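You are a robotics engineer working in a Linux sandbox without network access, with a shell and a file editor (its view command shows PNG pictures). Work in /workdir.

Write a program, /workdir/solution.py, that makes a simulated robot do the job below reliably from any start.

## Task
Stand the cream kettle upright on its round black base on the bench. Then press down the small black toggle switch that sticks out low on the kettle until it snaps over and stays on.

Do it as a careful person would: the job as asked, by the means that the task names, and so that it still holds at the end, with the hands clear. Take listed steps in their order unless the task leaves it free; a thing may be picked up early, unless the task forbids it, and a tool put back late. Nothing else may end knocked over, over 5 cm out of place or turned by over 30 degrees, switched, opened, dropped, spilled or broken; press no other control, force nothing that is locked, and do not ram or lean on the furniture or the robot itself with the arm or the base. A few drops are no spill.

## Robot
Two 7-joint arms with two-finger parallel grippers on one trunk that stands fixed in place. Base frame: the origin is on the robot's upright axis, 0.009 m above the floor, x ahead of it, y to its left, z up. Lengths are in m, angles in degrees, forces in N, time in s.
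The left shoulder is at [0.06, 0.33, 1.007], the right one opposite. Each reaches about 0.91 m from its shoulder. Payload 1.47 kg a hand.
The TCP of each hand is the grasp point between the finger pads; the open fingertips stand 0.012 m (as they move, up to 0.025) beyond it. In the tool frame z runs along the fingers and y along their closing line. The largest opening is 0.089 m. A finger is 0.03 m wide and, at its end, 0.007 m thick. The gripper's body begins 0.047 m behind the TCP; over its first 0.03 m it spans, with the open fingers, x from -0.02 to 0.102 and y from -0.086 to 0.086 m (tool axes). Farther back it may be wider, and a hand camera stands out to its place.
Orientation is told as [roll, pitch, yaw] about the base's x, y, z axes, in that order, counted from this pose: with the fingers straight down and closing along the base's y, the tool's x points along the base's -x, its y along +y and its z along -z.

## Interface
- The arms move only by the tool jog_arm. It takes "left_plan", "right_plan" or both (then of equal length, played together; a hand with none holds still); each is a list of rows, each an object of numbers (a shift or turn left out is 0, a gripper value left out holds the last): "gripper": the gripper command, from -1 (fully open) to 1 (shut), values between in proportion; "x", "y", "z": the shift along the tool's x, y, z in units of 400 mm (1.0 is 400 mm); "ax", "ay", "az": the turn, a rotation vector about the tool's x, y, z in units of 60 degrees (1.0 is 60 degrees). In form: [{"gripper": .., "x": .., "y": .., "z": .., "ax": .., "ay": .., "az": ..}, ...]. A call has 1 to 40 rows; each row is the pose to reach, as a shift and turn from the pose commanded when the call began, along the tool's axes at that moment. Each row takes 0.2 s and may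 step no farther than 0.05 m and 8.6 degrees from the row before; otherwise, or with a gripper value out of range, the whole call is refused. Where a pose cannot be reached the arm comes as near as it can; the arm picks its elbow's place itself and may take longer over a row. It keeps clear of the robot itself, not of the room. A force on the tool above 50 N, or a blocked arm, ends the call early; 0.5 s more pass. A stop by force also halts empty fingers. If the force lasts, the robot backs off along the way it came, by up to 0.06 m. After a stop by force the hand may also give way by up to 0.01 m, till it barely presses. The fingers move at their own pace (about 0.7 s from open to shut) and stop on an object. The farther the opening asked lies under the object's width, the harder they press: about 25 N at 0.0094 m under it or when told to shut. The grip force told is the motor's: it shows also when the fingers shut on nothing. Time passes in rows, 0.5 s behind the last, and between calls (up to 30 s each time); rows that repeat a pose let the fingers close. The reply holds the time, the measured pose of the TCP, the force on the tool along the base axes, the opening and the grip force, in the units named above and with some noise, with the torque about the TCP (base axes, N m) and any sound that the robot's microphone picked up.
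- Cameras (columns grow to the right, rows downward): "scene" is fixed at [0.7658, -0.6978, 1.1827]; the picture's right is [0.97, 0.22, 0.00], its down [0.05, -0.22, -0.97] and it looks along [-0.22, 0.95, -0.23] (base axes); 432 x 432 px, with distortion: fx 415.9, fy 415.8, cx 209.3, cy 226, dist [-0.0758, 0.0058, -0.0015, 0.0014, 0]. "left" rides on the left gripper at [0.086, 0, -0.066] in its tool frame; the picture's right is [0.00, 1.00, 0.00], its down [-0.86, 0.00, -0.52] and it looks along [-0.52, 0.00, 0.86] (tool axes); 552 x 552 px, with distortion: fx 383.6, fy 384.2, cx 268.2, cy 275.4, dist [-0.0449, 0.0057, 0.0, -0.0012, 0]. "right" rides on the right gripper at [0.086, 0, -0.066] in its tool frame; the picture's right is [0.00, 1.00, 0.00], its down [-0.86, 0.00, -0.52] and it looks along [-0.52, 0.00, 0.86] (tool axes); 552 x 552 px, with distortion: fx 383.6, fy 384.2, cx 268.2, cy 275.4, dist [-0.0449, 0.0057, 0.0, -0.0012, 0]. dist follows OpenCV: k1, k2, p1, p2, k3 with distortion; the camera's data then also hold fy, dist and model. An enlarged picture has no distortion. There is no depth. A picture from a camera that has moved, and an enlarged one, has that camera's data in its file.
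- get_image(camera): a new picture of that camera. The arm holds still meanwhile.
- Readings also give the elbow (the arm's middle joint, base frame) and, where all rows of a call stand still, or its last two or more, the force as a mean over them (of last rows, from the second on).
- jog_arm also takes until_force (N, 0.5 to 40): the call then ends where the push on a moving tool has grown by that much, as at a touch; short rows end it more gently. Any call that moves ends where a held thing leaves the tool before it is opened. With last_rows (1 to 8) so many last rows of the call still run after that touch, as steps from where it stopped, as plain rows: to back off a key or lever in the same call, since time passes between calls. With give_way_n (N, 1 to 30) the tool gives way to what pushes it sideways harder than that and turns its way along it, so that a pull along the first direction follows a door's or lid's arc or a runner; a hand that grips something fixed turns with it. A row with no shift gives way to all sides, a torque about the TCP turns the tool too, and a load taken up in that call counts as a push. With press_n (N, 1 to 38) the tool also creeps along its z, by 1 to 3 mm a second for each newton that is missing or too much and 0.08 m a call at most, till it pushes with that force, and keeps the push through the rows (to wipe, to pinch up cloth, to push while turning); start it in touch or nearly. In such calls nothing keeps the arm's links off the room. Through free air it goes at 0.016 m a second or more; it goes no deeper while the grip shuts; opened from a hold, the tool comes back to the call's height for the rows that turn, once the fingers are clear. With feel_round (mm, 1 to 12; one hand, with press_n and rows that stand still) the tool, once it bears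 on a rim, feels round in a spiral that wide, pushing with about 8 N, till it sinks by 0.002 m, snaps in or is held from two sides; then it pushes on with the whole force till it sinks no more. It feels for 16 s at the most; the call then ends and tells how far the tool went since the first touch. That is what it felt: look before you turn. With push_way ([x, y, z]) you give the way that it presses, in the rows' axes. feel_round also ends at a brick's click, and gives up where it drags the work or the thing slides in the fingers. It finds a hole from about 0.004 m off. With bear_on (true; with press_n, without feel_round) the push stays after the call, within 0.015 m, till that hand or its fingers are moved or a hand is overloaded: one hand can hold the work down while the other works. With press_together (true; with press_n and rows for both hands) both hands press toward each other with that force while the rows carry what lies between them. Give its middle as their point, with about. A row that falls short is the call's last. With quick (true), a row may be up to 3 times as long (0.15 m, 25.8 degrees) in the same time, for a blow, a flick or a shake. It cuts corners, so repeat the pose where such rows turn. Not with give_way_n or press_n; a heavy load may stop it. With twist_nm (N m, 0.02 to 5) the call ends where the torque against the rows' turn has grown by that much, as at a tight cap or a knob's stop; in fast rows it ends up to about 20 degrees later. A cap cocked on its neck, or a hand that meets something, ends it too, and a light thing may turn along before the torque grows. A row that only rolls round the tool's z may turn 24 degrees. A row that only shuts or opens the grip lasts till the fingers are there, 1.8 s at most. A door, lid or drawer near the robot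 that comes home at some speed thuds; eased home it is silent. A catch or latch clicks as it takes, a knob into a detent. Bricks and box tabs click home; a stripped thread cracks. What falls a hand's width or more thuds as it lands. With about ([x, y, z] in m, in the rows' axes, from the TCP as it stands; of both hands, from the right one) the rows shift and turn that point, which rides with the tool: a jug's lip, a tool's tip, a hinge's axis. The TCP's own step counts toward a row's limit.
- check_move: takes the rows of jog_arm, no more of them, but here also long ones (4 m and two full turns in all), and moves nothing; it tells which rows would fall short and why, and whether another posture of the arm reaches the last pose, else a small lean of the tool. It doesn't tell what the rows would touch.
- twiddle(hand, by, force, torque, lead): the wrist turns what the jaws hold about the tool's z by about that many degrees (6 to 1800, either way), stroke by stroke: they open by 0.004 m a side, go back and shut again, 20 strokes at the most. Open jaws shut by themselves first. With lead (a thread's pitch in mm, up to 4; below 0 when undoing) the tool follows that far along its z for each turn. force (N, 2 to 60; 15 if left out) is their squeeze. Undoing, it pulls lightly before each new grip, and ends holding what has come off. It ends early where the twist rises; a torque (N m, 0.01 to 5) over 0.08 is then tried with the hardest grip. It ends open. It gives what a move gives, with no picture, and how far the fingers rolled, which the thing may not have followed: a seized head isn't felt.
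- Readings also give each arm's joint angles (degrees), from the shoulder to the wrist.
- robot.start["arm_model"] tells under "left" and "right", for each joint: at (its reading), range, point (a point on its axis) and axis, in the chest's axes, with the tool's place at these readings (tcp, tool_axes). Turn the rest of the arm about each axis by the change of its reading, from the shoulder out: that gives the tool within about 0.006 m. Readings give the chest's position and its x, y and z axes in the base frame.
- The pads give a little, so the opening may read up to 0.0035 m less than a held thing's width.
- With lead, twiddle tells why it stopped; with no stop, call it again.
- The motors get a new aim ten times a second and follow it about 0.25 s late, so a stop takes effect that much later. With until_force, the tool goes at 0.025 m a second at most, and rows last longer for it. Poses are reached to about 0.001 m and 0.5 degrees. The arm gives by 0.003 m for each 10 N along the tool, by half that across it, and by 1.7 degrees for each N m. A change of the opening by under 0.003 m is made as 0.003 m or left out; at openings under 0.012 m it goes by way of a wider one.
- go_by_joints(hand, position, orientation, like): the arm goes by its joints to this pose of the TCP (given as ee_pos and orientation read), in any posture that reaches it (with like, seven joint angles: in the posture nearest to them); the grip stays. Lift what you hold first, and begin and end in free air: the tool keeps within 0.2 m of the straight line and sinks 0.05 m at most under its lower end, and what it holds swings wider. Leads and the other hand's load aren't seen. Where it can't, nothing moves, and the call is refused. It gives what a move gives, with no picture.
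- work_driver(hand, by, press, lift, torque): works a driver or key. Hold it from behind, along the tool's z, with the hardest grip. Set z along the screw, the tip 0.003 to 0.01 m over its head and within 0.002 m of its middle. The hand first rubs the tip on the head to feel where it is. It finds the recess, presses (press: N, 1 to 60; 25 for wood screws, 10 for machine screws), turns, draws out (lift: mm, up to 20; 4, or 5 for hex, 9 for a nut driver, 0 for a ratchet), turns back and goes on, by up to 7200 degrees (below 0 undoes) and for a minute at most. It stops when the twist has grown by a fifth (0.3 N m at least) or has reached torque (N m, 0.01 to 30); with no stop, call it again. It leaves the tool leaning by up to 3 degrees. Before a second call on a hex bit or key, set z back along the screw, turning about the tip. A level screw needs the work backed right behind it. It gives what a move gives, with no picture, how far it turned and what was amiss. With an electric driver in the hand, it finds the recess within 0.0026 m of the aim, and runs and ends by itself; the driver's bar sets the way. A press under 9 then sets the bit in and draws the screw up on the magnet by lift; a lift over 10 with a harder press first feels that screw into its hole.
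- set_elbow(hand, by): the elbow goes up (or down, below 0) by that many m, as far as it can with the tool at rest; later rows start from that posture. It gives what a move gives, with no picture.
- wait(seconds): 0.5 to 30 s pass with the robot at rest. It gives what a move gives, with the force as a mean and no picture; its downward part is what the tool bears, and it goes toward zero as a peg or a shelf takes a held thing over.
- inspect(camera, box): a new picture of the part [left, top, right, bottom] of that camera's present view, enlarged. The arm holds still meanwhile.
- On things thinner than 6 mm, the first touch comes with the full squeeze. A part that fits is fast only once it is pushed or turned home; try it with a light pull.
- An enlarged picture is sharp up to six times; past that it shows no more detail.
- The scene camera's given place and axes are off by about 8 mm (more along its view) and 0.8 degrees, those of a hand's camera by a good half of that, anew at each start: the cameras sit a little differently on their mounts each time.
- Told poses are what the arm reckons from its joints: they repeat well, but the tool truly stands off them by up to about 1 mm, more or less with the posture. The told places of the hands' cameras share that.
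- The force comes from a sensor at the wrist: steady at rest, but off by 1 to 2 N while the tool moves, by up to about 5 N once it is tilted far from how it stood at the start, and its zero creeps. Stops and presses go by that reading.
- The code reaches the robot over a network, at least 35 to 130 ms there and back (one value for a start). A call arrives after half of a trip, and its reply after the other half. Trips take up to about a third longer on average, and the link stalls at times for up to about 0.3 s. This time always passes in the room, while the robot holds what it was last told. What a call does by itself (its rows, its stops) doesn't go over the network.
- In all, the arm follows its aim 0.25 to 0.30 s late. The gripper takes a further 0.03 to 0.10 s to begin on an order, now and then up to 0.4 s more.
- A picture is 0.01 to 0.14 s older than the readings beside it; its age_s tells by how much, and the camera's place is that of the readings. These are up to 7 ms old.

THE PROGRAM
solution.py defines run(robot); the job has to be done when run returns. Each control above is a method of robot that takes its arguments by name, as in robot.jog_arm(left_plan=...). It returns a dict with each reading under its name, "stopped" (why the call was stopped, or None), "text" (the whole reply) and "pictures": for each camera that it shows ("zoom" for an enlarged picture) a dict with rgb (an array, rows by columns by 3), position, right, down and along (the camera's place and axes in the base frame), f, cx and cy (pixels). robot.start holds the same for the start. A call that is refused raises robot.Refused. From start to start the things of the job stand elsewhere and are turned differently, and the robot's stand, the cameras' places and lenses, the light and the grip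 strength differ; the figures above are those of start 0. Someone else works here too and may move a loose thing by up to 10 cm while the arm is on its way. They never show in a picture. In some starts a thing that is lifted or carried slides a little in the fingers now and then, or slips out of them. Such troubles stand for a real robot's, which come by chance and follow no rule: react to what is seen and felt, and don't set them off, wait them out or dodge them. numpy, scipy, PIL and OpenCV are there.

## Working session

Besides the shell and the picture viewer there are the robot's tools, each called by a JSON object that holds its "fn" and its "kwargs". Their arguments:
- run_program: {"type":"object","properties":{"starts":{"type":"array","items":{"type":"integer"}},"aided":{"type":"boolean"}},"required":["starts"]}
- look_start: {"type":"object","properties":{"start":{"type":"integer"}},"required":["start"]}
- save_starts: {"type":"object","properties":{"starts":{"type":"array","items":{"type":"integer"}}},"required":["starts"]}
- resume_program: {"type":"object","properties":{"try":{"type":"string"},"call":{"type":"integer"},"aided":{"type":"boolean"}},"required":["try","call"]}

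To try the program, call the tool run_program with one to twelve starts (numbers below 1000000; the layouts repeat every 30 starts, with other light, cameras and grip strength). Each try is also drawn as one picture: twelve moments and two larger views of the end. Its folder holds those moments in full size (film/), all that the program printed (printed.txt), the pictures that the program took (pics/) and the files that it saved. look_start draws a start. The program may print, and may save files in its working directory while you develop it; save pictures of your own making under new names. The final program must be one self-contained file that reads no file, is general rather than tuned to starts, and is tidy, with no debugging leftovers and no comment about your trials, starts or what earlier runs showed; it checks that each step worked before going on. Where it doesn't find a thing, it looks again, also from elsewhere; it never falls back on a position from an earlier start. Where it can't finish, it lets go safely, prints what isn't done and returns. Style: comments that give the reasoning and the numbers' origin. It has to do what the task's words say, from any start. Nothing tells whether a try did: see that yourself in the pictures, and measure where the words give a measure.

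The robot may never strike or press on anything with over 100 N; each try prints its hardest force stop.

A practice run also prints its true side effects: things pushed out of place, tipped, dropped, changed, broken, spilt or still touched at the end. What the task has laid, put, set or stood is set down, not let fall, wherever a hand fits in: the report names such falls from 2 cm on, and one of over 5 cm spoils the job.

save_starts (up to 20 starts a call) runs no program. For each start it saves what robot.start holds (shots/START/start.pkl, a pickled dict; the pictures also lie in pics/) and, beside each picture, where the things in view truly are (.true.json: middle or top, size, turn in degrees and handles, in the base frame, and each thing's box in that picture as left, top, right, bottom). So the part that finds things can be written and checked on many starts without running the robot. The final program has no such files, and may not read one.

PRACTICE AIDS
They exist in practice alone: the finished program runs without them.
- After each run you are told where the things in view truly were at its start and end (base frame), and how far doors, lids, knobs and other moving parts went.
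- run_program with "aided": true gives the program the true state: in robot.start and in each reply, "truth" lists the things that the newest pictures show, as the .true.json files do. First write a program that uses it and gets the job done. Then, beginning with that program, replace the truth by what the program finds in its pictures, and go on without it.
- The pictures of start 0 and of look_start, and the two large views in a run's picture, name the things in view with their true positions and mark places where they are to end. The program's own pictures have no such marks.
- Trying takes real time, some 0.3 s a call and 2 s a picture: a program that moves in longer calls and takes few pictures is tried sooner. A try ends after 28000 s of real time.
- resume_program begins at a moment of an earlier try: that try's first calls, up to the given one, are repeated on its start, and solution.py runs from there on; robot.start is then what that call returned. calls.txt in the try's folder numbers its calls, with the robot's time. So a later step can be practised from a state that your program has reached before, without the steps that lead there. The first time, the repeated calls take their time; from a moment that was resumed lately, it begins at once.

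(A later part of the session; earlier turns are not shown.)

```bash
cd /workdir && ls runs && cat runs/007_start0/log.txt | cut -c1-260 | sed -n 1,200p
```

```text
003_start1
004_start2
005_start2
006_start0
006_start14
006_start21
006_start25
006_start5
006_start8
007_start0
008_start0
LOOK #0 3v 0.7s ok K[732.4 165.1 844.9] yaw -39.9 tilt 0.0 rel[ 58.3 299.1   0. ] sw 0.5 seated False sup [0.87, 0.92, 0.71, 0.95] n[180 204  41 259]
     ERR K[-3.4  2.8  3.9] yaw 0.1 B[-2.9  3.   3.4] | true rel[ 58.8 299.3  -0.4] tilt 0 sw -0.0 lid -0.0
  #1 t7.1 go_by_joints left 0 {} p[0.5082, 0.1902, 1.1949] o[-0.2, -15.9, -41.9] F[0.2, 0.1, 0.0] T[0.0, 0.01, 0.0] w0.0887 g0.1 q[-31, -13, 37, 94, 17, 83, 144]  
  #2 t9.6 go_by_joints right 0 {} p[0.4828, -0.103, 1.1927] o[-0.3, -14.8, 28.3] F[0.0, -0.3, 0.1] T[0.05, 0.0, 0.02] w0.0887 g0.1 q[132, -46, -58, 90, -50, 100, -146]  
LOOK #5 3v 0.1s ok K[734.9 164.  844.7] yaw -40.1 tilt 0.0 rel[ 58.3 298.8  -0.1] sw 0.4 seated False sup [0.88, 0.91, 0.83, 0.93] n[243 237  45 352]
     ERR K[-0.9  1.7  3.7] yaw -0.1 B[-0.5  2.2  3.4] | true rel[ 58.8 299.3  -0.4] tilt 0 sw -0.0 lid -0.0
LOOK #11 6v 0.2s ok K[734.9 164.  845. ] yaw -40.0 tilt 0.0 rel[ 58.3 298.7  -0. ] sw 0.3 seated False sup [0.92, 0.95, 0.91, 0.93] n[473 474  88 395]
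     ERR K[-0.9  1.6  4. ] yaw -0.0 B[-0.3  2.3  3.6] | true rel[ 58.8 299.4  -0.4] tilt 0 sw -0.0 lid -0.0
PLAN carry right goal [ 677. -135.  862.] yaw -50 course 90 room 1.00 q[ 48.  17. -27.  93. 126.  36. -33.]
  #12 t12.6 go_by_joints left 0 {} p[0.4775, 0.3645, 1.2142] o[-0.1, -26.6, -56.9] F[-0.1, 0.1, 0.5] T[0.02, -0.02, 0.02] w0.0887 g0.1 q[-35, -15, 12, 97, 30, 93, 102]  
  #13 t14.4 jog_arm right 4 {} p[0.4829, -0.1027, 1.193] o[-0.2, -14.9, 28.2] F[-0.1, 0.2, 0.0] T[0.0, -0.01, 0.0] w0.0461 g0.1 q[132, -46, -59, 90, -50, 100, -146]  
      off [0.1 0.3 0.3] [-0.1 -0.1  0.1] 
  #14 t18.6 go_by_joints right 0 {} p[0.7014, 0.0204, 1.1945] o[-90.0, 0.1, 140.0] F[0.3, 0.2, -0.4] T[0.14, -0.07, 0.06] w0.0461 g0.0 q[47, 17, -27, 94, 126, 36, -33]  
LOOK #19 5v 0.1s ok K[735.7 163.3 844.1] yaw -40.3 tilt 0.0 rel[ 59.2 298.5   0.1] sw 0.3 seated False sup [0.88, 0.95, 0.83, 0.95] n[342 218  50 315]
     ERR K[-0.2  1.   3.1] yaw -0.3 B[-0.5  1.8  2.5] | true rel[ 58.9 299.4  -0.4] tilt 0 sw -0.0 lid -0.0
  #20 t26.9 jog_arm right 6 {'until_force': 6.0} p[0.7459, 0.0433, 1.0235] o[-90.1, 0.2, 140.0] F[0.1, 0.3, -0.3] T[0.13, -0.07, 0.02] w0.0461 g0.1 q[41, 37, -23, 91, 143, 49, -48]  
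      off [ 0.3 -0.4  0.8] [ 0.1 -0.3 -0.2] 
LOOK #25 5v 0.1s ok K[736.2 162.9 844.1] yaw -40.4 tilt 0.0 rel[ 59.5 298.5   0.2] sw 0.2 seated False sup [0.88, 0.97, 0.81, 0.98] n[338 281  50 313]
     ERR K[0.2 0.5 3.1] yaw -0.4 B[-0.3  1.4  2.5] | true rel[ 59.  299.4  -0.4] tilt 0 sw -0.0 lid -0.0
  #26 t28.6 wait right 0 {} p[0.7457, 0.0433, 1.0234] o[-90.0, 0.2, 140.0] F[0.0, 0.3, -0.2] T[0.12, -0.07, -0.01] w0.0461 g0.1 q[41, 37, -23, 91, 143, 49, -48]  
  #27 t32.3 jog_arm right 3 {'until_force': 6.0} p[0.7972, 0.1044, 1.0232] o[-90.0, 0.2, 139.6] F[-0.1, 0.1, -0.4] T[0.13, -0.08, 0.0] w0.0461 g0.1 q[40, 53, -22, 64, 143, 39, -41]  
      off [-0.4  0.3  0.5] [-0.   0.  -0.2] 
  #28 t33.9 jog_arm right 4 {} p[0.7974, 0.1038, 1.0199] o[-89.9, 0.5, 139.6] F[0.4, 0.2, -1.3] T[-0.25, -0.38, 0.0] w0.0255 g25.2 q[40, 53, -22, 64, 143, 39, -41]  
      off [-0.2 -0.3 -2.8] [-0.1  0.  -0.5] 
  #29 t36.3 jog_arm right 4 {} p[0.7977, 0.1045, 1.0578] o[-89.7, -0.3, 139.3] F[0.2, 0.1, -14.1] T[-0.5, -0.7, 0.04] w0.0267 g24.6 q[40, 51, -22, 62, 138, 36, -36]  
      off [0.  0.4 0.4] [-0.3  0.3  0.3] 
  #30 t37.3 wait right 0 {} p[0.7978, 0.1043, 1.0576] o[-89.7, -0.3, 139.3] F[0.2, 0.1, -14.1] T[-0.5, -0.7, 0.05] w0.0267 g24.9 q[40, 51, -22, 62, 138, 36, -36]  
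LOOK #35 5v 0.1s ok K[742.3 158.5 878. ] yaw -40.8 tilt 2.3 rel[ 65.5 294.3  34.2] sw 0.3 seated False sup [0.91, 0.93, 0.83, 0.96] n[300 158  46 291]
     ERR K[ 0.3 -0.4  2.2] yaw 0.2 B[-0.1  1.2  2.4] | true rel[ 65.  296.   34.4] tilt 2 sw 0.0 lid -0.0
  #36 t45.0 jog_arm right 32 {} p[0.726, -0.2038, 1.0584] o[-89.9, -2.6, 130.2] F[0.8, -0.4, -14.2] T[-0.62, -0.6, 0.03] w0.0293 g25.0 q[29, 18, -32, 114, 131, 60, -44]  
      off [-1.  -0.8  3.3] [-0.2  0.2  0.3] 
  #37 t46.1 wait right 0 {} p[0.7257, -0.2029, 1.0588] o[-89.8, -2.7, 130.2] F[0.3, 0.3, -14.1] T[-0.56, -0.57, 0.03] w0.0293 g25.0 q[29, 18, -32, 114, 131, 60, -44]  
LOOK #42 5v 0.1s ok K[ 683.8 -143.2  876.8] yaw -49.9 tilt 4.3 rel[ 6.9 -6.5 33.1] sw 0.2 seated False sup [0.87, 0.95, 0.53, 0.92] n[171 149  28 267]
     ERR K[-0.   1.1  2.9] yaw 0.1 B[-0.2  0.3  2.3] | true rel[ 6.8 -7.3 32.5] tilt 5 sw 0.0 lid -0.0
  #43 t48.5 jog_arm right 2 {} p[0.7286, -0.2066, 1.0437] o[-89.6, -6.7, 130.2] F[0.1, 0.2, -14.0] T[-0.62, -0.59, 0.01] w0.0299 g24.5 q[28, 20, -32, 114, 131, 61, -41]  
      off [-0.5 -0.4  0.7] [-0.2  0.2  0.1] 
  #44 t49.6 wait right 0 {} p[0.7287, -0.2065, 1.044] o[-89.7, -6.7, 130.2] F[0.2, 0.5, -14.0] T[-0.61, -0.59, 0.0] w0.0299 g25.1 q[28, 20, -32, 114, 131, 61, -41]  
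LOOK #49 5v 0.1s ok K[ 682.7 -142.9  864.2] yaw -50.0 tilt 2.7 rel[ 5.9 -6.1 20.7] sw 0.2 seated False sup [0.88, 0.95, 0.55, 0.89] n[171 144  32 262]
     ERR K[-0.   0.5  2.6] yaw 0.0 B[-0.1  0.2  2.2] | true rel[ 5.8 -6.4 20.2] tilt 3 sw 0.0 lid -0.0
  #50 t51.1 jog_arm right 2 {} p[0.7281, -0.2062, 1.0451] o[-89.7, -9.4, 130.2] F[0.1, 0.2, -14.2] T[-0.65, -0.6, 0.04] w0.0307 g24.8 q[28, 20, -31, 114, 131, 61, -38]  
      off [-0.7  0.3 -0.3] [-0.1  0.2  0. ] 
  #51 t52.2 wait right 0 {} p[0.7281, -0.2065, 1.0455] o[-89.7, -9.4, 130.1] F[0.0, 0.2, -14.0] T[-0.62, -0.6, 0.02] w0.0313 g25.1 q[28, 20, -31, 114, 131, 61, -38]  
LOOK #56 5v 0.1s ok K[ 681.5 -141.7  866.2] yaw -50.0 tilt 2.6 rel[ 4.5 -5.  22.7] sw 0.2 seated False sup [0.88, 0.94, 0.53, 0.89] n[172 140  30 264]
     ERR K[-0.2  0.4  2.5] yaw 0.0 B[-0.   0.3  2.1] | true rel[ 4.7 -5.  22.3] tilt 3 sw 0.0 lid -0.0
  #57 t53.5 jog_arm right 1 {} p[0.7297, -0.2065, 1.046] o[-89.3, -12.2, 130.1] F[-0.1, 0.2, -14.1] T[-0.63, -0.63, 0.02] w0.0319 g25.2 q[28, 20, -31, 113, 131, 60, -35]  
      off [-0.1  0.8  0.1] [-0.4  0.2  0.3] 
  #58 t54.6 wait right 0 {} p[0.7292, -0.2071, 1.046] o[-89.3, -12.2, 130.0] F[0.1, 0.2, -14.0] T[-0.62, -0.6, 0.03] w0.0328 g24.9 q[28, 20, -31, 113, 130, 60, -35]  
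LOOK #63 5v 0.1s ok K[ 682.3 -143.2  866.5] yaw -50.0 tilt 3.0 rel[ 5.3 -6.4 23.2] sw 0.1 seated False sup [0.85, 0.95, 0.58, 0.89] n[174 141  30 264]
     ERR K[0.5 0.6 3. ] yaw 0.0 B[0.  0.2 1.9] | true rel[ 4.8 -6.8 22.1] tilt 3 sw 0.0 lid -0.0
  #64 t56.0 jog_arm right 1 {} p[0.7294, -0.2084, 1.0463] o[-89.4, -15.1, 130.1] F[0.3, 0.3, -14.1] T[-0.61, -0.67, 0.01] w0.0331 g25.2 q[27, 20, -31, 113, 130, 60, -32]  
      off [-0.7 -0.3  1. ] [-0.3  0.3  0.2] 
  #65 t57.0 wait right 0 {} p[0.7294, -0.2084, 1.0463] o[-89.4, -15.1, 130.0] F[0.3, 0.2, -14.2] T[-0.59, -0.61, 0.04] w0.0339 g25.2 q[27, 20, -31, 113, 130, 60, -32]  
LOOK #70 5v 0.1s ok K[ 684.2 -145.5  865.6] yaw -50.0 tilt 3.8 rel[ 7.  -8.5 22.5] sw 0.1 seated False sup [0.9, 0.92, 0.53, 0.89] n[171 144  28 264]
     ERR K[-0.   1.1  2.5] yaw -0.0 B[0.2 0.  1.7] | true rel[ 7.2 -9.6 21.7] tilt 4 sw 0.0 lid -0.0
  #71 t58.6 jog_arm right 2 {} p[0.7307, -0.2076, 1.0521] o[-89.4, -18.7, 129.9] F[0.2, 0.2, -14.0] T[-0.64, -0.62, 0.03] w0.0348 g25.2 q[27, 20, -30, 113, 130, 60, -28]  
      off [-0.5  0.6 -0.2] [-0.1  0.4 -0. ] 
  #72 t59.7 wait right 0 {} p[0.7307, -0.2076, 1.0522] o[-89.4, -18.7, 130.0] F[0.3, 0.1, -14.0] T[-0.63, -0.61, 0.04] w0.0357 g24.8 q[27, 20, -30, 113, 130, 60, -28]  
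LOOK #77 5v 0.1s ok K[ 684.7 -144.2  872.1] yaw -50.2 tilt 3.9 rel[ 7.6 -7.4 29.1] sw 0.1 seated False sup [0.86, 0.92, 0.51, 0.91] n[166 138  27 260]
     ERR K[0.5 0.5 2. ] yaw -0.2 B[0.2 0.1 1.7] | true rel[ 7.2 -7.7 28.7] tilt 4 sw 0.0 lid -0.0
  #78 t61.2 jog_arm right 2 {} p[0.7314, -0.2095, 1.0525] o[-89.2, -22.9, 130.1] F[0.3, 0.1, -14.0] T[-0.69, -0.67, 0.04] w0.0365 g24.7 q[26, 20, -30, 113, 129, 60, -23]  
      off [-0.2  0.2 -0. ] [-0.3  0.2  0.3] 
  #79 t62.3 wait right 0 {} p[0.7314, -0.2098, 1.0526] o[-89.2, -22.9, 130.1] F[0.0, 0.1, -14.2] T[-0.64, -0.68, 0.02] w0.0365 g24.4 q[26, 20, -30, 113, 129, 60, -23]  
  #80 t63.3 wait right 0 {} p[0.7314, -0.2098, 1.0526] o[-89.2, -22.9, 130.1] F[0.0, 0.1, -14.0] T[-0.67, -0.66, 0.02] w0.0365 g24.8 q[26, 20, -30, 113, 129, 60, -23]  
  #81 t66.6 jog_arm right 25 {'until_force': 7} p[0.7321, -0.2094, 1.0336] o[-89.7, -23.5, 130.4] F[-0.2, -0.1, -7.8] T[-0.37, -0.48, 0.03] w0.0357 g24.9 q[25, 22, -29, 113, 131, 62, -25] stopped in row 14 (right hand): the force on the tool changed by as much
      off [ 0.5  0.3 31.1] [ 0.1 -0.1  0.9] SHORT
  #82 t67.7 wait right 0 {} p[0.7321, -0.2094, 1.0336] o[-89.6, -23.5, 130.4] F[0.4, 0.6, -9.0] T[-0.45, -0.53, -0.03] w0.0351 g24.9 q[25, 22, -29, 113, 131, 62, -25]  
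  #83 t68.5 jog_arm right 1 {} p[0.7318, -0.2097, 1.0336] o[-89.7, -23.4, 130.3] F[1.6, 0.3, -7.8] T[-0.38, -0.46, 0.01] w0.0351 g24.8 q[25, 22, -29, 113, 131, 62, -25]  
      off [-0.3 -0.3  1. ] [ 0.   0.1 -0.1] 
  #84 t69.5 wait right 0 {} p[0.7318, -0.2097, 1.0336] o[-89.7, -23.4, 130.3] F[2.1, 0.0, -6.5] T[-0.39, -0.5, 0.02] w0.0351 g25.1 q[25, 22, -29, 113, 131, 62, -25]  
  #85 t70.3 jog_arm right 1 {} p[0.7318, -0.2097, 1.0336] o[-89.8, -23.4, 130.4] F[0.0, 0.0, -3.9] T[-0.43, -0.48, 0.05] w0.0351 g24.9 q[25, 22, -29, 113, 131, 62, -25]  
      off [-0.3 -0.3  2. ] [ 0.1  0.  -0.1] 
  #86 t71.3 wait right 0 {} p[0.7319, -0.2097, 1.0335] o[-89.7, -23.4, 130.4] F[0.6, 0.1, -2.1] T[-0.42, -0.37, 0.15] w0.0351 g25.1 q[25, 22, -29, 113, 131, 62, -25]  
  #87 t74.2 jog_arm right 4 {} p[0.7318, -0.2097, 1.0309] o[-89.4, -22.8, 130.3] F[0.0, 0.1, -0.2] T[0.12, -0.06, 0.02] w0.0461 g0.0 q[25, 22, -29, 113, 131, 62, -26]  
      off [-0.3 -0.3 -0.7] [-0.3  0.1 -0.7] 
  #88 t76.3 jog_arm right 8 {} p[0.6706, -0.2621, 1.0299] o[-89.4, -22.8, 130.3] F[0.2, 0.1, -0.6] T[0.15, -0.09, 0.03] w0.0461 g0.0 q[22, 12, -32, 126, 124, 67, -28]  
      off [-0.7 -0.7 -2.1] [-0.3  0.1 -0.7] 
  #89 t78.1 jog_arm right 6 {} p[0.6192, -0.265, 1.1905] o[-89.4, -22.8, 130.3] F[0.2, 0.1, 0.0] T[0.11, -0.06, 0.05] w0.0461 g0.1 q[23, -14, -28, 126, 107, 46, -11]  
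      off [-2.4  2.  -2.6] [-0.3  0.1 -0.7] 
  #90 t80.6 go_by_joints left 0 {} p[0.4451, 0.0394, 1.2001] o[0.2, -19.8, -37.3] F[-0.1, 0.1, 0.3] T[0.01, -0.01, 0.01] w0.0887 g0.0 q[-65, -50, 54, 93, 55, 98, 144]  
  #91 t84.4 go_by_joints right 0 {} p[0.5182, -0.2563, 1.1857] o[-0.1, -11.6, 36.7] F[0.0, 0.2, -0.1] T[-0.01, 0.0, 0.0] w0.0461 g0.1 q[-33, -10, 34, 92, 12, 86, 145]  
LOOK #94 3v 0.1s ok K[ 677.1 -136.   859.2] yaw -50.0 tilt 0.1 rel[-0.1  0.2 16.4] sw 0.1 seated True sup [0.85, 0.94, 0.81, 0.85] n[162 164  44 206]
     ERR K[0.4 0.7 2.2] yaw -0.0 B[0.2 0.8 1.4] | true rel[-0.3  0.3 15.6] tilt 0 sw 0.0 lid -0.0
LOOK #100 6v 0.2s ok K[ 677.2 -135.8  859. ] yaw -49.9 tilt 0.1 rel[-0.1  0.2 16.3] sw 0.1 seated True sup [0.87, 0.95, 0.88, 0.87] n[314 329  88 399]
     ERR K[0.6 0.9 2. ] yaw 0.1 B[0.4 1.  1.3] | true rel[-0.3  0.3 15.6] tilt 0 sw 0.0 lid -0.0
PLAN press right goal [ 677. -136.  859.] yaw -50 course 90 room 1.00 q[-36. -24.  21. 117.  50.  64. -68.]
  #101 t86.6 go_by_joints left 0 {} p[0.4459, 0.039, 1.2003] o[-0.1, -19.6, -37.3] F[-0.2, -0.2, 0.2] T[0.05, -0.01, 0.02] w0.0887 g0.0 q[-64, -48, 55, 93, 53, 97, 145]  
  #102 t88.4 jog_arm right 4 {} p[0.5181, -0.256, 1.1855] o[-0.1, -11.6, 36.8] F[0.3, 0.0, -0.1] T[0.02, 0.04, 0.02] w0.0 g18.5 q[-33, -10, 34, 92, 12, 86, 145]  
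      off [-0.1  0.3 -0.2] [-0.  -0.  -0.1] 
  #103 t93.2 go_by_joints right 0 {} p[0.5398, -0.2886, 1.1924] o[-0.4, 45.2, -140.2] F[0.4, 0.1, -0.2] T[0.04, 0.03, 0.03] w0.0 g18.8 q[-32, -24, 18, 117, 48, 63, -67]  
LOOK #109 6v 0.1s ok K[ 676.4 -136.7  859. ] yaw -50.0 tilt 0.1 rel[-0.3  0.2 16.4] sw 0.1 seated True sup [0.88, 0.95, 0.88, 0.85] n[295 276  90 368]
     ERR K[-0.3 -0.   2. ] yaw 0.0 B[-0.3  0.1  1.3] | true rel[-0.4  0.3 15.6] tilt 0 sw 0.0 lid -0.0
  #110 t103.7 jog_arm right 8 {'until_force': 6.0} p[0.5885, -0.2857, 0.9698] o[0.4, 44.8, -139.5] F[0.2, 0.1, -0.1] T[0.04, 0.0, 0.03] w0.0 g18.7 q[-24, -4, 22, 132, 66, 32, -94]  
      off [-0.2 -0.8  0.6] [-0.1 -0.2 -0.4] 
LOOK #115 5v 0.1s ok K[ 676.3 -137.   859. ] yaw -50.0 tilt 0.1 rel[-0.6  0.5 16.4] sw 0.1 seated True sup [0.87, 0.93, 0.86, 0.84] n[239 221  72 314]
     ERR K[-0.2 -0.3  2. ] yaw -0.0 B[-0.1 -0.5  1.3] | true rel[-0.5  0.3 15.7] tilt 0 sw 0.0 lid -0.0
  #116 t107.8 jog_arm right 3 {'until_force': 6.0} p[0.6323, -0.2495, 0.921] o[0.4, 44.8, -139.6] F[0.3, 0.1, 0.1] T[0.03, 0.04, 0.04] w0.0 g18.3 q[-20, 10, 26, 125, 71, 21, -98]  
      off [ 0.3 -0.8  0.2] [-0.2 -0.2 -0.4] 
  #117 t113.6 jog_arm right 26 {'until_force': 12.0} p[0.6322, -0.2495, 0.8995] o[0.4, 45.0, -139.5] F[-2.4, -0.2, 6.2] T[0.1, 0.04, 0.05] w0.0 g18.4 q[-23, 14, 30, 125, 75, 19, -104]  ['heard: click']
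      off [ 0.2 -0.8  4.7] [-0.1  0.  -0.4] 
  #118 t116.4 jog_arm right 11 {} p[0.5886, -0.2864, 0.9696] o[0.3, 44.8, -139.8] F[0.3, 0.2, -0.2] T[0.04, 0.02, 0.04] w0.0 g18.1 q[-27, -4, 25, 132, 66, 32, -94]  
      off [-0.1 -1.3  0.2] [-0.2 -0.2 -0.2] 
LOOK #123 5v 0.1s ok K[ 676.2 -137.1  859. ] yaw -50.0 tilt 0.1 rel[-0.6  0.3 16.4] sw 13.8 seated True sup [0.88, 0.93, 0.89, 0.85] n[238 222  72 300]
     ERR K[-0.3 -0.3  2. ] yaw 0.0 B[-0.2 -0.5  1.2] | true rel[-0.5  0.2 15.6] tilt 0 sw 14.0 lid -0.0
  #124 t119.2 jog_arm right 8 {} p[0.5385, -0.2898, 1.1925] o[0.2, 44.7, -139.9] F[0.4, 0.1, -0.5] T[0.07, 0.0, 0.04] w0.0 g18.5 q[-32, -24, 19, 117, 48, 63, -67]  
      off [-0.4 -0.4 -0.1] [-0.2 -0.3 -0.1] 
  #125 t120.1 go_by_joints left 0 {} p[0.4448, 0.0391, 1.1985] o[0.1, -19.0, -37.4] F[0.1, -0.1, 0.1] T[0.03, 0.01, 0.02] w0.0887 g0.0 q[-63, -46, 56, 93, 51, 96, 146]  
  #126 t125.0 go_by_joints right 0 {} p[0.5171, -0.2565, 1.1842] o[0.0, -10.5, 36.8] F[0.0, 0.0, 0.1] T[0.02, 0.01, 0.01] w0.0 g18.9 q[-38, -10, 39, 91, 12, 88, 144]  
LOOK #129 3v 0.1s ok K[ 676.4 -136.9  858.9] yaw -50.0 tilt 0.0 rel[-0.3  0.2 16.2] sw 13.8 seated True sup [0.87, 0.94, 0.85, 0.87] n[140 203  45 196]
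     ERR K[-0.3 -0.1  1.9] yaw 0.0 B[-0.3 -0.1  1.2] | true rel[-0.3  0.2 15.6] tilt 0 sw 14.0 lid -0.0
LOOK #135 6v 0.2s ok K[ 676.4 -137.   858.8] yaw -50.0 tilt 0.0 rel[-0.3  0.1 16.2] sw 13.8 seated True sup [0.9, 0.96, 0.91, 0.89] n[274 411  90 385]
     ERR K[-0.3 -0.2  1.8] yaw 0.0 B[-0.3 -0.1  1.2] | true rel[-0.3  0.2 15.6] tilt 0 sw 14.0 lid -0.0
```

```bash
cd /workdir && cut -c1-230 runs/008_start0/log.txt | sed -n 14,120p
```

```text
LOOK #19 5v 0.1s ok K[735.5 162.9 843.9] yaw -40.3 tilt 0.0 rel[ 59.3 298.3   0.1] sw 0.2 seated False sup [0.88, 0.95, 0.84, 0.93] n[343 218  49 310]
     ERR K[-0.4  0.6  2.9] yaw -0.3 B[-0.8  1.6  2.4] | true rel[ 58.9 299.4  -0.4] tilt 0 sw -0.0 lid -0.0
  #20 t28.8 jog_arm right 8 {'until_force': 6.0} p[0.776, 0.0215, 0.9728] o[-90.0, 52.0, 139.9] F[-0.2, 0.2, -0.3] T[0.13, -0.07, 0.0] w0.0728 g0.1 q[34, 45, -20, 85, 142, 53, -101]  
      off [ 0.2  0.3 -0. ] [ 0.2 -0.1  0. ] 
LOOK #25 5v 0.1s ok K[735.9 163.1 843.8] yaw -40.2 tilt 0.0 rel[ 59.1 298.3   0.2] sw 0.2 seated False sup [0.86, 0.96, 0.81, 0.91] n[265 236  51 260]
     ERR K[0.  0.7 2.8] yaw -0.2 B[-0.1  1.7  2.2] | true rel[ 58.9 299.4  -0.4] tilt 0 sw -0.0 lid -0.0
TRIAL 0 0 0.06
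  #26 t30.3 jog_arm right 1 {} p[0.7898, 0.0368, 0.961] o[-90.1, 52.0, 140.0] F[0.3, 0.1, -0.5] T[0.15, -0.1, 0.06] w0.0728 g0.0 q[34, 50, -19, 79, 143, 51, -101]  
      off [0.4 0.1 0.3] [ 0.3 -0.1  0. ] 
  #27 t31.7 jog_arm right 4 {} p[0.7896, 0.0369, 0.9609] o[-90.0, 52.0, 140.0] F[0.2, 0.1, -0.4] T[0.14, -0.09, 0.05] w0.0728 g0.1 q[34, 50, -19, 79, 143, 51, -101]  
      off [0.2 0.2 0.2] [ 0.2 -0.1  0. ] 
  #28 t34.7 jog_arm right 2 {'until_force': 6} p[0.8285, 0.0822, 0.9615] o[-90.0, 52.0, 140.0] F[0.0, 0.0, -0.3] T[0.14, -0.08, 0.03] w0.0728 g0.0 q[34, 63, -19, 56, 142, 42, -93]  
      off [ 0.4 -0.3  0.8] [ 0.2 -0.1  0. ] 
  #29 t36.2 jog_arm right 4 {} p[0.8283, 0.0825, 0.9616] o[-90.0, 52.0, 140.0] F[0.5, -0.3, -0.4] T[0.11, -0.08, 0.0] w0.06 g0.7 q[34, 63, -19, 56, 142, 42, -93]  
      off [ 0.2 -0.   0.9] [ 0.2 -0.1  0. ] 
  #30 t37.4 jog_arm right 3 {} p[0.828, 0.083, 0.9708] o[-89.8, 52.1, 140.2] F[-0.2, 0.7, -4.1] T[0.04, -0.18, 0.04] w0.06 g0.3 q[34, 62, -19, 56, 141, 41, -92]  
      off [-0.1  0.5 -1.9] [ 0.1 -0.2 -0.1] 
  #31 t38.5 wait right 0 {} p[0.8281, 0.0831, 0.9713] o[-89.9, 52.3, 140.1] F[-1.1, 1.4, -6.7] T[-0.05, -0.3, 0.03] w0.06 g0.5 q[34, 62, -19, 56, 141, 41, -93]  
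  #32 t39.4 jog_arm right 2 {} p[0.8288, 0.0822, 0.9775] o[-89.4, 53.7, 140.4] F[0.3, -0.2, -12.1] T[-0.55, -0.89, 0.05] w0.0609 g1.5 q[34, 62, -20, 56, 140, 41, -93]  
      off [ 0.7 -0.3 -5.2] [-0.1 -0.3 -1.7] 
  #33 t40.5 wait right 0 {} p[0.8288, 0.0825, 0.9778] o[-89.5, 53.8, 140.4] F[0.4, -0.1, -12.1] T[-0.56, -0.91, 0.02] w0.0609 g2.5 q[34, 62, -20, 56, 140, 41, -93]  
  #34 t41.9 jog_arm right 4 {} p[0.8288, 0.0821, 0.979] o[-87.4, 53.8, 142.1] F[-0.1, 0.1, -13.9] T[-0.77, -1.12, 0.03] w0.0609 g2.6 q[34, 61, -20, 55, 139, 40, -91]  
      off [  0.7  -0.4 -23.7] [-0.8 -1.3 -1.8] SHORT
  #35 t42.9 wait right 0 {} p[0.8288, 0.082, 0.9788] o[-87.2, 53.9, 142.2] F[0.1, 0.2, -7.9] T[-0.83, -1.12, 0.02] w0.0603 g19.6 q[34, 61, -20, 55, 138, 40, -91]  
LOOK #40 5v 0.6s ok K[741.7 160.1 846.7] yaw -41.7 tilt 2.2 rel[ 64.7 295.5   3. ] sw 0.2 seated False sup [0.88, 0.89, 0.79, 0.91] n[269  80  45 284]
     ERR K[0.2 1.2 2.8] yaw 0.3 B[0.  1.5 2.3] | true rel[ 64.5 295.9   2.5] tilt 2 sw 0.0 lid -0.0
  #41 t46.2 jog_arm right 5 {} p[0.7787, 0.0716, 1.0213] o[-91.9, 50.8, 138.0] F[0.0, 0.2, -14.3] T[-0.78, -1.18, 0.04] w0.0621 g17.4 q[36, 45, -18, 77, 143, 44, -99]  
      off [-0.6 -0.1 18.6] [0.5 1.1 1.2] SHORT
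  #42 t47.8 jog_arm right 5 {} p[0.8292, 0.0811, 0.9996] o[-89.5, 51.6, 140.2] F[0.3, 0.3, -14.4] T[-0.83, -1.14, -0.01] w0.0621 g17.5 q[34, 60, -18, 56, 138, 39, -89]  
      off [ 1.1 -1.4 -3.1] [-0.2 -0.2  0.4] 
  #43 t50.2 jog_arm right 5 {} p[0.7799, 0.0726, 1.0075] o[-89.9, 51.6, 140.0] F[0.0, 0.2, -14.1] T[-0.84, -1.17, 0.01] w0.0615 g16.5 q[38, 46, -20, 77, 143, 45, -98]  
      off [0.6 0.9 4.8] [ 0.  -0.1  0.4] 
  #44 t51.9 jog_arm right 5 {} p[0.8286, 0.0825, 1.0058] o[-89.7, 51.5, 140.1] F[-0.3, 0.4, -14.1] T[-0.84, -1.12, -0.03] w0.0612 g15.9 q[34, 59, -20, 56, 138, 39, -88]  
      off [ 0.5 -0.   3.1] [-0.1 -0.2  0.5] 
  #45 t60.5 wait right 0 {} p[0.8292, 0.0831, 1.0069] o[-89.8, 51.5, 140.0] F[0.1, 0.1, -13.9] T[-0.86, -1.14, 0.03] w0.0612 g15.7 q[34, 60, -20, 55, 138, 39, -88]  
LOOK #50 5v 0.1s ok K[738.8 163.4 878.8] yaw -42.1 tilt 0.7 rel[ 61.6 298.7  35.1] sw 0.2 seated False sup [0.89, 0.88, 0.79, 0.96] n[316  81  48 290]
     ERR K[-0.4  0.4  3. ] yaw -0.1 B[0.2 1.7 2.3] | true rel[ 62.2 300.   34.4] tilt 1 sw 0.0 lid -0.0
  #51 t66.4 jog_arm right 25 {'until_force': 7} p[0.8289, 0.0829, 0.9687] o[-90.6, 51.3, 139.4] F[0.7, -0.3, -9.6] T[-0.72, -1.09, 0.0] w0.0577 g18.6 q[33, 62, -19, 56, 142, 41, -92] stopped in row 24 (right hand): the force on th
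      off [ 0.8  0.4 16. ] [0.3 0.3 0.7] SHORT
  #52 t67.5 wait right 0 {} p[0.829, 0.0832, 0.971] o[-90.6, 53.0, 139.6] F[0.8, -1.9, -0.1] T[-0.38, -0.62, 0.06] w0.058 g10.5 q[34, 62, -19, 55, 142, 42, -94]  
  #53 t68.3 jog_arm right 2 {} p[0.8285, 0.0836, 0.9709] o[-90.9, 53.0, 139.5] F[0.2, -1.1, 1.9] T[-0.3, -0.61, 0.04] w0.058 g7.3 q[33, 63, -19, 55, 142, 42, -94] stopped in row 2 (right hand): the held thing left the tool; the co
      off [-0.4  0.7  6.2] [ 0.4 -0.1 -1.7] SHORT
  #54 t69.3 wait right 0 {} p[0.8287, 0.0841, 0.9709] o[-90.7, 52.9, 139.6] F[0.2, 0.2, -0.3] T[0.13, -0.07, 0.05] w0.06 g0.1 q[33, 63, -19, 55, 141, 42, -94]  
  #55 t71.8 jog_arm right 4 {} p[0.8288, 0.0832, 0.9665] o[-90.7, 52.9, 139.6] F[0.0, 0.2, -0.2] T[0.12, -0.06, 0.01] w0.0731 g0.1 q[33, 63, -19, 55, 142, 42, -94]  
      off [ 0.3 -0.4 -4.4] [-0.1 -0.1  0.1] 
  #56 t72.8 wait right 0 {} p[0.8289, 0.0831, 0.9668] o[-90.7, 52.9, 139.6] F[0.0, 0.2, -0.3] T[0.13, -0.06, 0.01] w0.0731 g0.0 q[33, 63, -19, 55, 142, 42, -94]  
  #57 t73.8 jog_arm right 1 {} p[0.8286, 0.0818, 0.957] o[-89.8, 52.2, 140.0] F[0.1, 0.0, -0.5] T[0.15, -0.08, 0.04] w0.0731 g0.0 q[33, 63, -18, 56, 142, 42, -94]  
      off [ 0.5 -0.7 -3.7] [-0.  -0.1 -0.2] 
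  #58 t74.9 jog_arm right 2 {} p[0.7889, 0.0365, 0.9574] o[-89.9, 52.2, 139.9] F[0.3, 0.3, -0.2] T[0.12, -0.05, 0.04] w0.0731 g0.1 q[33, 50, -17, 79, 143, 51, -102]  
      off [-0.5 -0.2 -3.3] [-0.  -0.1 -0.2] 
LOOK #63 5v 0.1s ok K[737.9 165.9 843.9] yaw -41.7 tilt 0.0 rel[ 61.1 301.4   0.1] sw 0.2 seated False sup [0.88, 0.96, 0.8, 0.93] n[223 198  41 211]
     ERR K[-0.5  0.9  2.9] yaw 0.3 B[-0.1  1.6  2.3] | true rel[ 61.5 302.   -0.4] tilt 0 sw 0.0 lid -0.0
TRIAL 10 0 0.06
  #64 t76.5 jog_arm right 2 {} p[0.7883, 0.0377, 0.9669] o[-73.5, 51.0, 151.3] F[0.4, 0.1, -0.4] T[0.13, -0.06, 0.07] w0.0731 g0.0 q[36, 47, -19, 77, 132, 38, -90]  
      off [-0.4 -1.1 -4.6] [-0.2 -0.3 -0.2] 
  #65 t77.8 jog_arm right 4 {} p[0.7883, 0.0379, 0.9671] o[-73.6, 51.0, 151.2] F[0.1, 0.2, -0.4] T[0.13, -0.07, 0.03] w0.0731 g0.0 q[36, 47, -19, 77, 132, 38, -90]  
      off [-0.4 -0.9 -4.4] [-0.1 -0.2 -0.1] 
  #66 t80.8 jog_arm right 2 {'until_force': 6} p[0.8279, 0.0818, 0.9575] o[-73.7, 51.0, 151.2] F[0.1, 0.1, -0.3] T[0.12, -0.07, 0.04] w0.0731 g0.1 q[35, 62, -20, 53, 127, 31, -79]  
      off [-0.1 -1.2 -3.6] [-0.  -0.2 -0.1] 
  #67 t82.4 jog_arm right 4 {} p[0.828, 0.0824, 0.9566] o[-73.6, 51.0, 151.2] F[0.6, -0.3, -0.5] T[0.1, -0.06, 0.02] w0.0603 g0.2 q[35, 62, -20, 53, 127, 31, -79]  
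      off [-0.  -0.6 -4.5] [-0.1 -0.2 -0.1] 
  #68 t83.6 jog_arm right 3 {} p[0.8281, 0.0825, 0.9689] o[-73.6, 51.0, 151.3] F[0.2, 0.2, -0.2] T[0.11, -0.04, 0.03] w0.06 g0.0 q[35, 62, -20, 53, 126, 31, -78]  
      off [ 0.1 -0.5 -4.2] [-0.1 -0.3 -0.2] 
  #69 t84.6 wait right 0 {} p[0.8282, 0.0824, 0.9688] o[-73.6, 51.0, 151.2] F[0.1, 0.3, -0.3] T[0.11, -0.05, 0.0] w0.06 g0.1 q[35, 62, -20, 53, 126, 31, -78]  
  #70 t85.6 jog_arm right 2 {} p[0.828, 0.0818, 0.9738] o[-73.2, 51.8, 151.5] F[-0.2, 0.6, -10.5] T[-0.36, -0.57, 0.03] w0.0609 g1.8 q[35, 61, -20, 53, 125, 30, -78]  
      off [-0.  -1.2 -9.3] [-0.3 -0.2 -1. ] 
  #71 t86.7 wait right 0 {} p[0.8288, 0.0821, 0.9752] o[-73.4, 52.1, 151.4] F[-0.2, 0.6, -10.5] T[-0.35, -0.58, 0.0] w0.0609 g1.3 q[35, 61, -20, 53, 125, 30, -78]  
  #72 t88.6 jog_arm right 4 {} p[0.8291, 0.0821, 0.9849] o[-71.7, 52.8, 152.4] F[0.1, 0.4, -13.9] T[-0.83, -1.1, -0.01] w0.0635 g0.0 q[36, 60, -20, 52, 123, 29, -76]  
      off [  1.1  -0.9 -18.2] [-1.1 -0.4 -2.1] SHORT
  #73 t89.7 wait right 0 {} p[0.829, 0.0822, 0.985] o[-71.7, 52.8, 152.4] F[0.0, 0.3, -14.1] T[-0.82, -1.11, 0.0] w0.0621 g16.5 q[36, 60, -20, 52, 123, 29, -76]  
LOOK #78 5v 0.1s ok K[741.9 160.8 853.3] yaw -42.0 tilt 2.5 rel[ 65.1 295.5   9.5] sw 0.2 seated False sup [0.77, 0.88, 0.82, 0.94] n[257  96  37 286]
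     ERR K[-1.2  1.5  3.4] yaw 0.0 B[-0.2  2.3  2.4] | true rel[ 66.1 296.2   8.5] tilt 3 sw 0.0 lid -0.0
  #79 t92.4 jog_arm right 5 {} p[0.778, 0.0717, 1.013] o[-75.5, 49.4, 149.8] F[0.9, 0.6, -15.0] T[-1.15, -1.54, -0.14] w0.0629 g0.1 q[40, 45, -20, 74, 130, 33, -85]  
      off [-1.3 -0.3  9.9] [0.7 0.2 1.6] 
  #80 t95.1 jog_arm right 5 {} p[0.8276, 0.0822, 1.0129] o[-75.2, 48.6, 150.2] F[0.3, 0.2, -14.2] T[-0.83, -1.18, 0.04] w0.0615 g17.2 q[36, 58, -21, 53, 121, 31, -70]  
      off [-0.4 -0.8  9.8] [ 0.7 -0.2  2.3] 
  #81 t97.5 jog_arm right 5 {} p[0.7792, 0.0712, 1.0173] o[-75.7, 48.8, 149.8] F[-0.1, 0.1, -14.4] T[-0.8, -1.21, 0.02] w0.0615 g16.7 q[38, 44, -18, 74, 129, 33, -84]  
      off [-0.1 -0.8 14.2] [0.9 0.1 2.2] SHORT
  #82 t99.0 jog_arm right 5 {} p[0.8287, 0.0818, 0.999] o[-73.3, 50.8, 151.1] F[0.4, 0.4, -14.3] T[-0.87, -1.12, -0.01] w0.0612 g16.0 q[36, 59, -20, 52, 121, 29, -73]  
      off [ 0.7 -1.2 -4.1] [-0.5 -0.2  0.1] 
  #83 t107.6 wait right 0 {} p[0.8281, 0.0827, 1.0028] o[-73.7, 50.8, 150.9] F[0.2, 0.4, -13.9] T[-0.89, -1.1, 0.02] w0.0612 g15.6 q[36, 59, -20, 53, 121, 29, -73]  
LOOK #88 5v 0.1s ok K[738.4 163.7 874.7] yaw -42.2 tilt 1.2 rel[ 61.1 298.9  31. ] sw 0.3 seated False sup [0.86, 0.89, 0.85, 0.94] n[316  88  46 285]
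     ERR K[0.6 1.4 2.9] yaw -0.2 B[0.3 1.8 2.3] | true rel[ 60.9 299.3  30.4] tilt 1 sw 0.0 lid -0.0
  #89 t113.2 jog_arm right 25 {'until_force': 7} p[0.8274, 0.0843, 0.9708] o[-75.4, 50.0, 149.9] F[-0.2, 0.7, -8.8] T[-0.29, -0.55, 0.07] w0.0632 g3.0 q[34, 61, -18, 53, 126, 31, -79] stopped in row 22 (right hand): the force on t
      off [-0.6  1.3 17.7] [0.6 0.3 1. ] SHORT
  #90 t114.2 wait right 0 {} p[0.8288, 0.0838, 0.9712] o[-74.8, 50.5, 150.4] F[-0.5, 1.4, -8.9] T[-0.06, -0.18, -0.04] w0.0629 g0.1 q[34, 62, -18, 52, 125, 31, -78]  
  #91 t115.7 jog_arm right 2 {} p[0.829, 0.083, 0.9675] o[-74.7, 51.5, 150.0] F[1.7, -1.1, 1.0] T[0.04, -0.1, 0.02] w0.0603 g0.5 q[34, 62, -18, 52, 127, 30, -80]  
      off [ 1.6 -1.3  0.7] [-0.6  0.3 -1.5] 
  #92 t116.8 wait right 0 {} p[0.8286, 0.0829, 0.9671] o[-74.6, 51.6, 150.1] F[2.9, -1.1, 0.8] T[0.04, -0.14, 0.01] w0.0609 g0.4 q[34, 62, -18, 52, 127, 30, -80]  
  #93 t119.3 jog_arm right 4 {} p[0.8281, 0.0836, 0.9628] o[-74.8, 51.1, 150.2] F[0.1, 0.2, -0.2] T[0.11, -0.04, 0.03] w0.0728 g0.1 q[34, 62, -18, 52, 127, 31, -80]  
      off [ 0.7 -0.7 -4. ] [-0.4  0.1 -1.1] 
  #94 t120.3 wait right 0 {} p[0.828, 0.0837, 0.9626] o[-74.8, 51.1, 150.3] F[0.2, 0.0, -0.2] T[0.11, -0.05, 0.05] w0.0728 g0.0 q[34, 62, -18, 52, 127, 31, -80]  
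  #95 t121.1 jog_arm right 1 {} p[0.8286, 0.0821, 0.9564] o[-73.3, 52.1, 151.5] F[0.0, 0.0, -0.3] T[0.12, -0.06, 0.04] w0.0728 g0.0 q[34, 62, -18, 52, 126, 30, -81]  
      off [ 0.6 -0.9 -4.7] [-0.2 -0.1 -1.2] 
  #96 t122.1 jog_arm right 2 {} p[0.7887, 0.0383, 0.9668] o[-73.4, 52.0, 151.3] F[0.0, 0.1, -0.5] T[0.13, -0.06, 0.02] w0.0728 g0.1 q[34, 47, -16, 76, 132, 37, -93]  
      off [-0.  -0.5 -4.7] [-0.3  0.  -1.1] 
LOOK #101 5v 0.1s ok K[739.1 166.  844. ] yaw -41.0 tilt 0.1 rel[ 62.2 301.6   0.2] sw 0.3 seated False sup [0.86, 0.96, 0.83, 0.95] n[307 196  51 286]
     ERR K[-0.2  1.3  3. ] yaw -0.0 B[-0.1  1.4  2.4] | true rel[ 62.3 301.7  -0.4] tilt 0 sw 0.0 lid -0.0
TRIAL 0 -20 0.06
  #102 t124.3 jog_arm right 4 {} p[0.81, 0.0267, 0.9574] o[-88.8, 53.3, 159.8] F[0.0, 0.0, -0.2] T[0.11, -0.06, 0.02] w0.0728 g0.0 q[21, 62, -15, 58, 119, 65, -85]  
      off [ 0.8 -1.1 -3.5] [-0.6 -0.5 -1.2] 
  #103 t125.6 jog_arm right 4 {} p[0.81, 0.0268, 0.9572] o[-88.8, 53.3, 159.7] F[0.0, 0.1, 0.0] T[0.1, -0.04, 0.03] w0.0728 g0.1 q[21, 62, -15, 58, 119, 65, -85]  
      off [ 0.8 -1.  -3.7] [-0.6 -0.4 -1.2] 
  #104 t129.2 jog_arm right 2 {'until_force': 6} p[0.8314, 0.0822, 0.9573] o[-89.0, 53.2, 159.4] F[0.2, 0.1, 0.3] T[0.07, -0.04, 0.04] w0.0728 g0.0 q[22, 83, -18, 22, 118, 55, -70]  
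      off [ 0.7 -1.6 -3.7] [-0.7 -0.2 -1.1] 
  #105 t130.7 jog_arm right 4 {} p[0.831, 0.0824, 0.9561] o[-89.0, 53.2, 159.5] F[0.0, 0.2, -0.2] T[0.13, -0.06, 0.02] w0.0597 g0.1 q[22, 84, -18, 21, 118, 55, -70]  
      off [ 0.3 -1.4 -4.9] [-0.6 -0.3 -1.1] 
```

```bash
cd /workdir && for d in runs/006*; do echo $d; grep -o "w0.0[0-9]* g[0-9.]*" -r $d/printed.txt $d/log.txt 2>/dev/null | sort | uniq -c | sort -rn | head -3; head -c 600 $d/printed.txt; echo; done; cat dev/e4.py; ls runs/007_start0 runs/007_start0/film; nproc
```

```text
runs/006_start0
grip t 2.0 ee_pos=[0.3569, 0.1617, 1.1616] orientation=[0.0, 0.0, 0.0] contact_force=[0.0, 0.0, 0.0] torque=[0.0, 0.0, 0.0] width=0.0 gripper_force=15.5 joint angles=[67.8, -27.2, -26.4, 107.2, -11.8, 97.4, -137.5] stop None
grip t 5.9 ee_pos=[0.3741, -0.1159, 1.2218] orientation=[0.0, 0.0, 0.0] contact_force=[0.0, 0.0, 0.1] torque=[0.0, 0.0, 0.0] width=0.0 gripper_force=18.4 joint angles=[49.7, -11.8, -12.5, 86.3, -2.6, 105.1, -143.2] stop None
view t 13.0 ee_pos=[0.5444, 0.1948, 1.1941] orientation=[0.1, -14.0, -10.2] contact_force=[-0.4, -0.4, 0.1] torque=[0.06, -0.05, 0.03] width=0.0887 gr
runs/006_start14
grip t 2.0 ee_pos=[0.3415, 0.1918, 1.1809] orientation=[0.0, 0.0, 0.0] contact_force=[0.0, 0.0, 0.0] torque=[0.01, 0.0, 0.0] width=0.0 gripper_force=22.7 joint angles=[75.0, -33.8, -29.6, 106.1, -16.4, 103.5, -134.2] stop None
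grip t 6.1 ee_pos=[0.3654, -0.1415, 1.1332] orientation=[0.0, 0.0, -0.1] contact_force=[0.0, -0.2, -0.1] torque=[0.03, 0.0, 0.0] width=0.0 gripper_force=22.9 joint angles=[61.0, -23.8, -21.9, 110.8, -8.6, 91.4, -139.4] stop None
skip
skip
view t 12.9 ee_pos=[0.4556, 0.0192, 1.2493] orientation=[0.1, -13.8, -20.0] contact_force=[0.4, 0.2, -0.4] torque=[-0.05, 0.04, -0.02]
runs/006_start21
grip t 2.2 ee_pos=[0.363, 0.1467, 1.1676] orientation=[-0.1, 0.0, 0.0] contact_force=[0.0, 0.1, -0.1] torque=[-0.01, -0.01, 0.0] width=0.0 gripper_force=22.9 joint angles=[62.4, -22.9, -22.6, 104.1, -8.6, 97.1, -139.6] stop None
grip t 6.3 ee_pos=[0.3654, -0.142, 1.1889] orientation=[-0.2, -0.3, -0.1] contact_force=[-0.2, 0.0, 0.0] torque=[0.0, -0.03, 0.0] width=0.0 gripper_force=18.4 joint angles=[61.7, -20.3, -21.8, 98.6, -7.9, 100.2, -140.2] stop None
view t 12.6 ee_pos=[0.498, 0.1154, 1.2047] orientation=[0.0, -13.7, -9.9] contact_force=[0.0, 0.2, 0.0] torque=[-0.04, -0.01, 0.01] width=0.0
runs/006_start25
grip t 2.0 ee_pos=[0.4006, 0.3173, 1.1572] orientation=[0.0, 0.0, 0.1] contact_force=[0.1, 0.0, -0.1] torque=[-0.01, 0.01, 0.0] width=0.0 gripper_force=23.1 joint angles=[88.5, -50.2, -44.9, 105.2, -35.5, 110.9, -138.2] stop None
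grip t 6.0 ee_pos=[0.3905, -0.026, 1.1823] orientation=[0.0, 0.0, 0.1] contact_force=[-0.2, 0.1, 0.0] torque=[-0.01, -0.03, 0.0] width=0.0 gripper_force=22.4 joint angles=[37.8, -1.2, 4.7, 82.6, 0.1, 98.7, -137.6] stop None
view t 12.3 ee_pos=[0.3959, 0.2403, 1.2058] orientation=[0.0, -13.9, -9.7] contact_force=[0.3, 0.1, -0.1] torque=[-0.02, 0.03, -0.01] width=0.0888
runs/006_start5
grip t 2.0 ee_pos=[0.332, 0.2082, 1.1615] orientation=[0.0, 0.0, 0.0] contact_force=[0.1, 0.2, 0.0] torque=[-0.03, 0.01, 0.0] width=0.0 gripper_force=22.8 joint angles=[69.1, -37.3, -26.6, 112.6, -16.1, 101.3, -135.8] stop None
grip t 6.2 ee_pos=[0.3852, -0.0696, 1.1374] orientation=[0.0, 0.0, 0.1] contact_force=[0.0, 0.3, 0.0] torque=[-0.04, 0.0, 0.0] width=0.0 gripper_force=22.2 joint angles=[36.9, -10.4, 1.6, 100.0, 0.3, 90.4, -141.6] stop None
view t 13.4 ee_pos=[0.5046, 0.1807, 1.2017] orientation=[0.1, -14.1, -10.1] contact_force=[0.0, 0.1, 0.4] torque=[-0.01, 0.03, -0.01] width=0.0888 g
runs/006_start8
grip t 2.0 ee_pos=[0.3852, 0.0684, 1.2164] orientation=[0.0, 0.0, -0.1] contact_force=[-0.1, -0.1, 0.1] torque=[0.02, -0.01, 0.0] width=0.0 gripper_force=22.8 joint angles=[38.1, -4.6, 0.7, 80.3, 0.0, 104.4, -141.3] stop None
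grip t 6.0 ee_pos=[0.3536, -0.1682, 1.1692] orientation=[-0.1, 0.0, 0.0] contact_force=[-0.1, 0.0, 0.0] torque=[0.0, -0.01, 0.0] width=0.0 gripper_force=22.6 joint angles=[66.4, -27.6, -25.3, 106.3, -11.7, 98.9, -138.2] stop None
view t 11.9 ee_pos=[0.5039, -0.0207, 1.2021] orientation=[0.2, -13.7, -10.0] contact_force=[-0.4, -0.3, 0.7] torque=[0.05, -0.04, 0.02] width=0.
def run(robot):
    T=truth(robot.start);c,yaw=kpose(T['kettle']);b=np.array(T['kettle base_goal']['top'])
    A={h:Arm(robot,h) for h in('left','right')}
    for h,sg in(('left',1),('right',-1)):
        A[h].go(grip=1,hold=3);A[h].show('grip');A[h].go(grip=-1,hold=3)
    for h,sg in(('left',1),('right',-1)):
        o=A['right' if h=='left' else 'left'];a=A[h]
        o.go([0.35,-sg*0.5,1.22],DOWN)
        for tgt,az,el,dist in((c+0.1*UP,-sg*10,45,0.42),(b,-sg*35,55,0.42),((b+c)/2+0.05*UP,-sg*20,45,0.55),(c+0.1*UP,-sg*55,35,0.42),(c+0.1*UP,sg*30,35,0.40),(b,sg*10,40,0.36)):
            p,R=lookpose(tgt,az,el,dist)
            q,ok=a.kin.ik(p,R,np.radians(a.get('joint angles')))
            if not ok: print('skip');continue
            a.go(p,R);a.p,a.R=a.pose();a.show('view');r=robot.get_image(camera=h)
        if h=='right':
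            robot.inspect(camera=h,box=[150,150,400,400])
    for n,t in truth(robot.get_image(camera='scene')).items():
        if n in('kettle','kettle switch'):
            x0,y0,x1,y1=t['box'];cx,cy=(x0+x1)/2,(y0+y1)/2;s=max(x1-x0,y1-y0,50)*0.65
            try: r=robot.inspect(camera='scene',box=[int(max(0,cx-s)),int(max(0,cy-s)),int(min(431,cx+s)),int(min(431,cy+s))]);print(r['text'],{k:v for k,v in r['pictures']['zoom'].items() if k!='rgb'},r['pictures']['zoom']['rgb'].shape)
            except Exception as e: print(e)
runs/007_start0:
calls.txt
film
film.png
log.txt
pics
printed.txt
solution.py

runs/007_start0/film:
00_0s.png
01_10s.png
02_27s.png
03_37s.png
04_46s.png
05_55s.png
06_60s.png
07_81s.png
08_93s.png
09_104s.png
10_125s.png
11_126s.png
2
```

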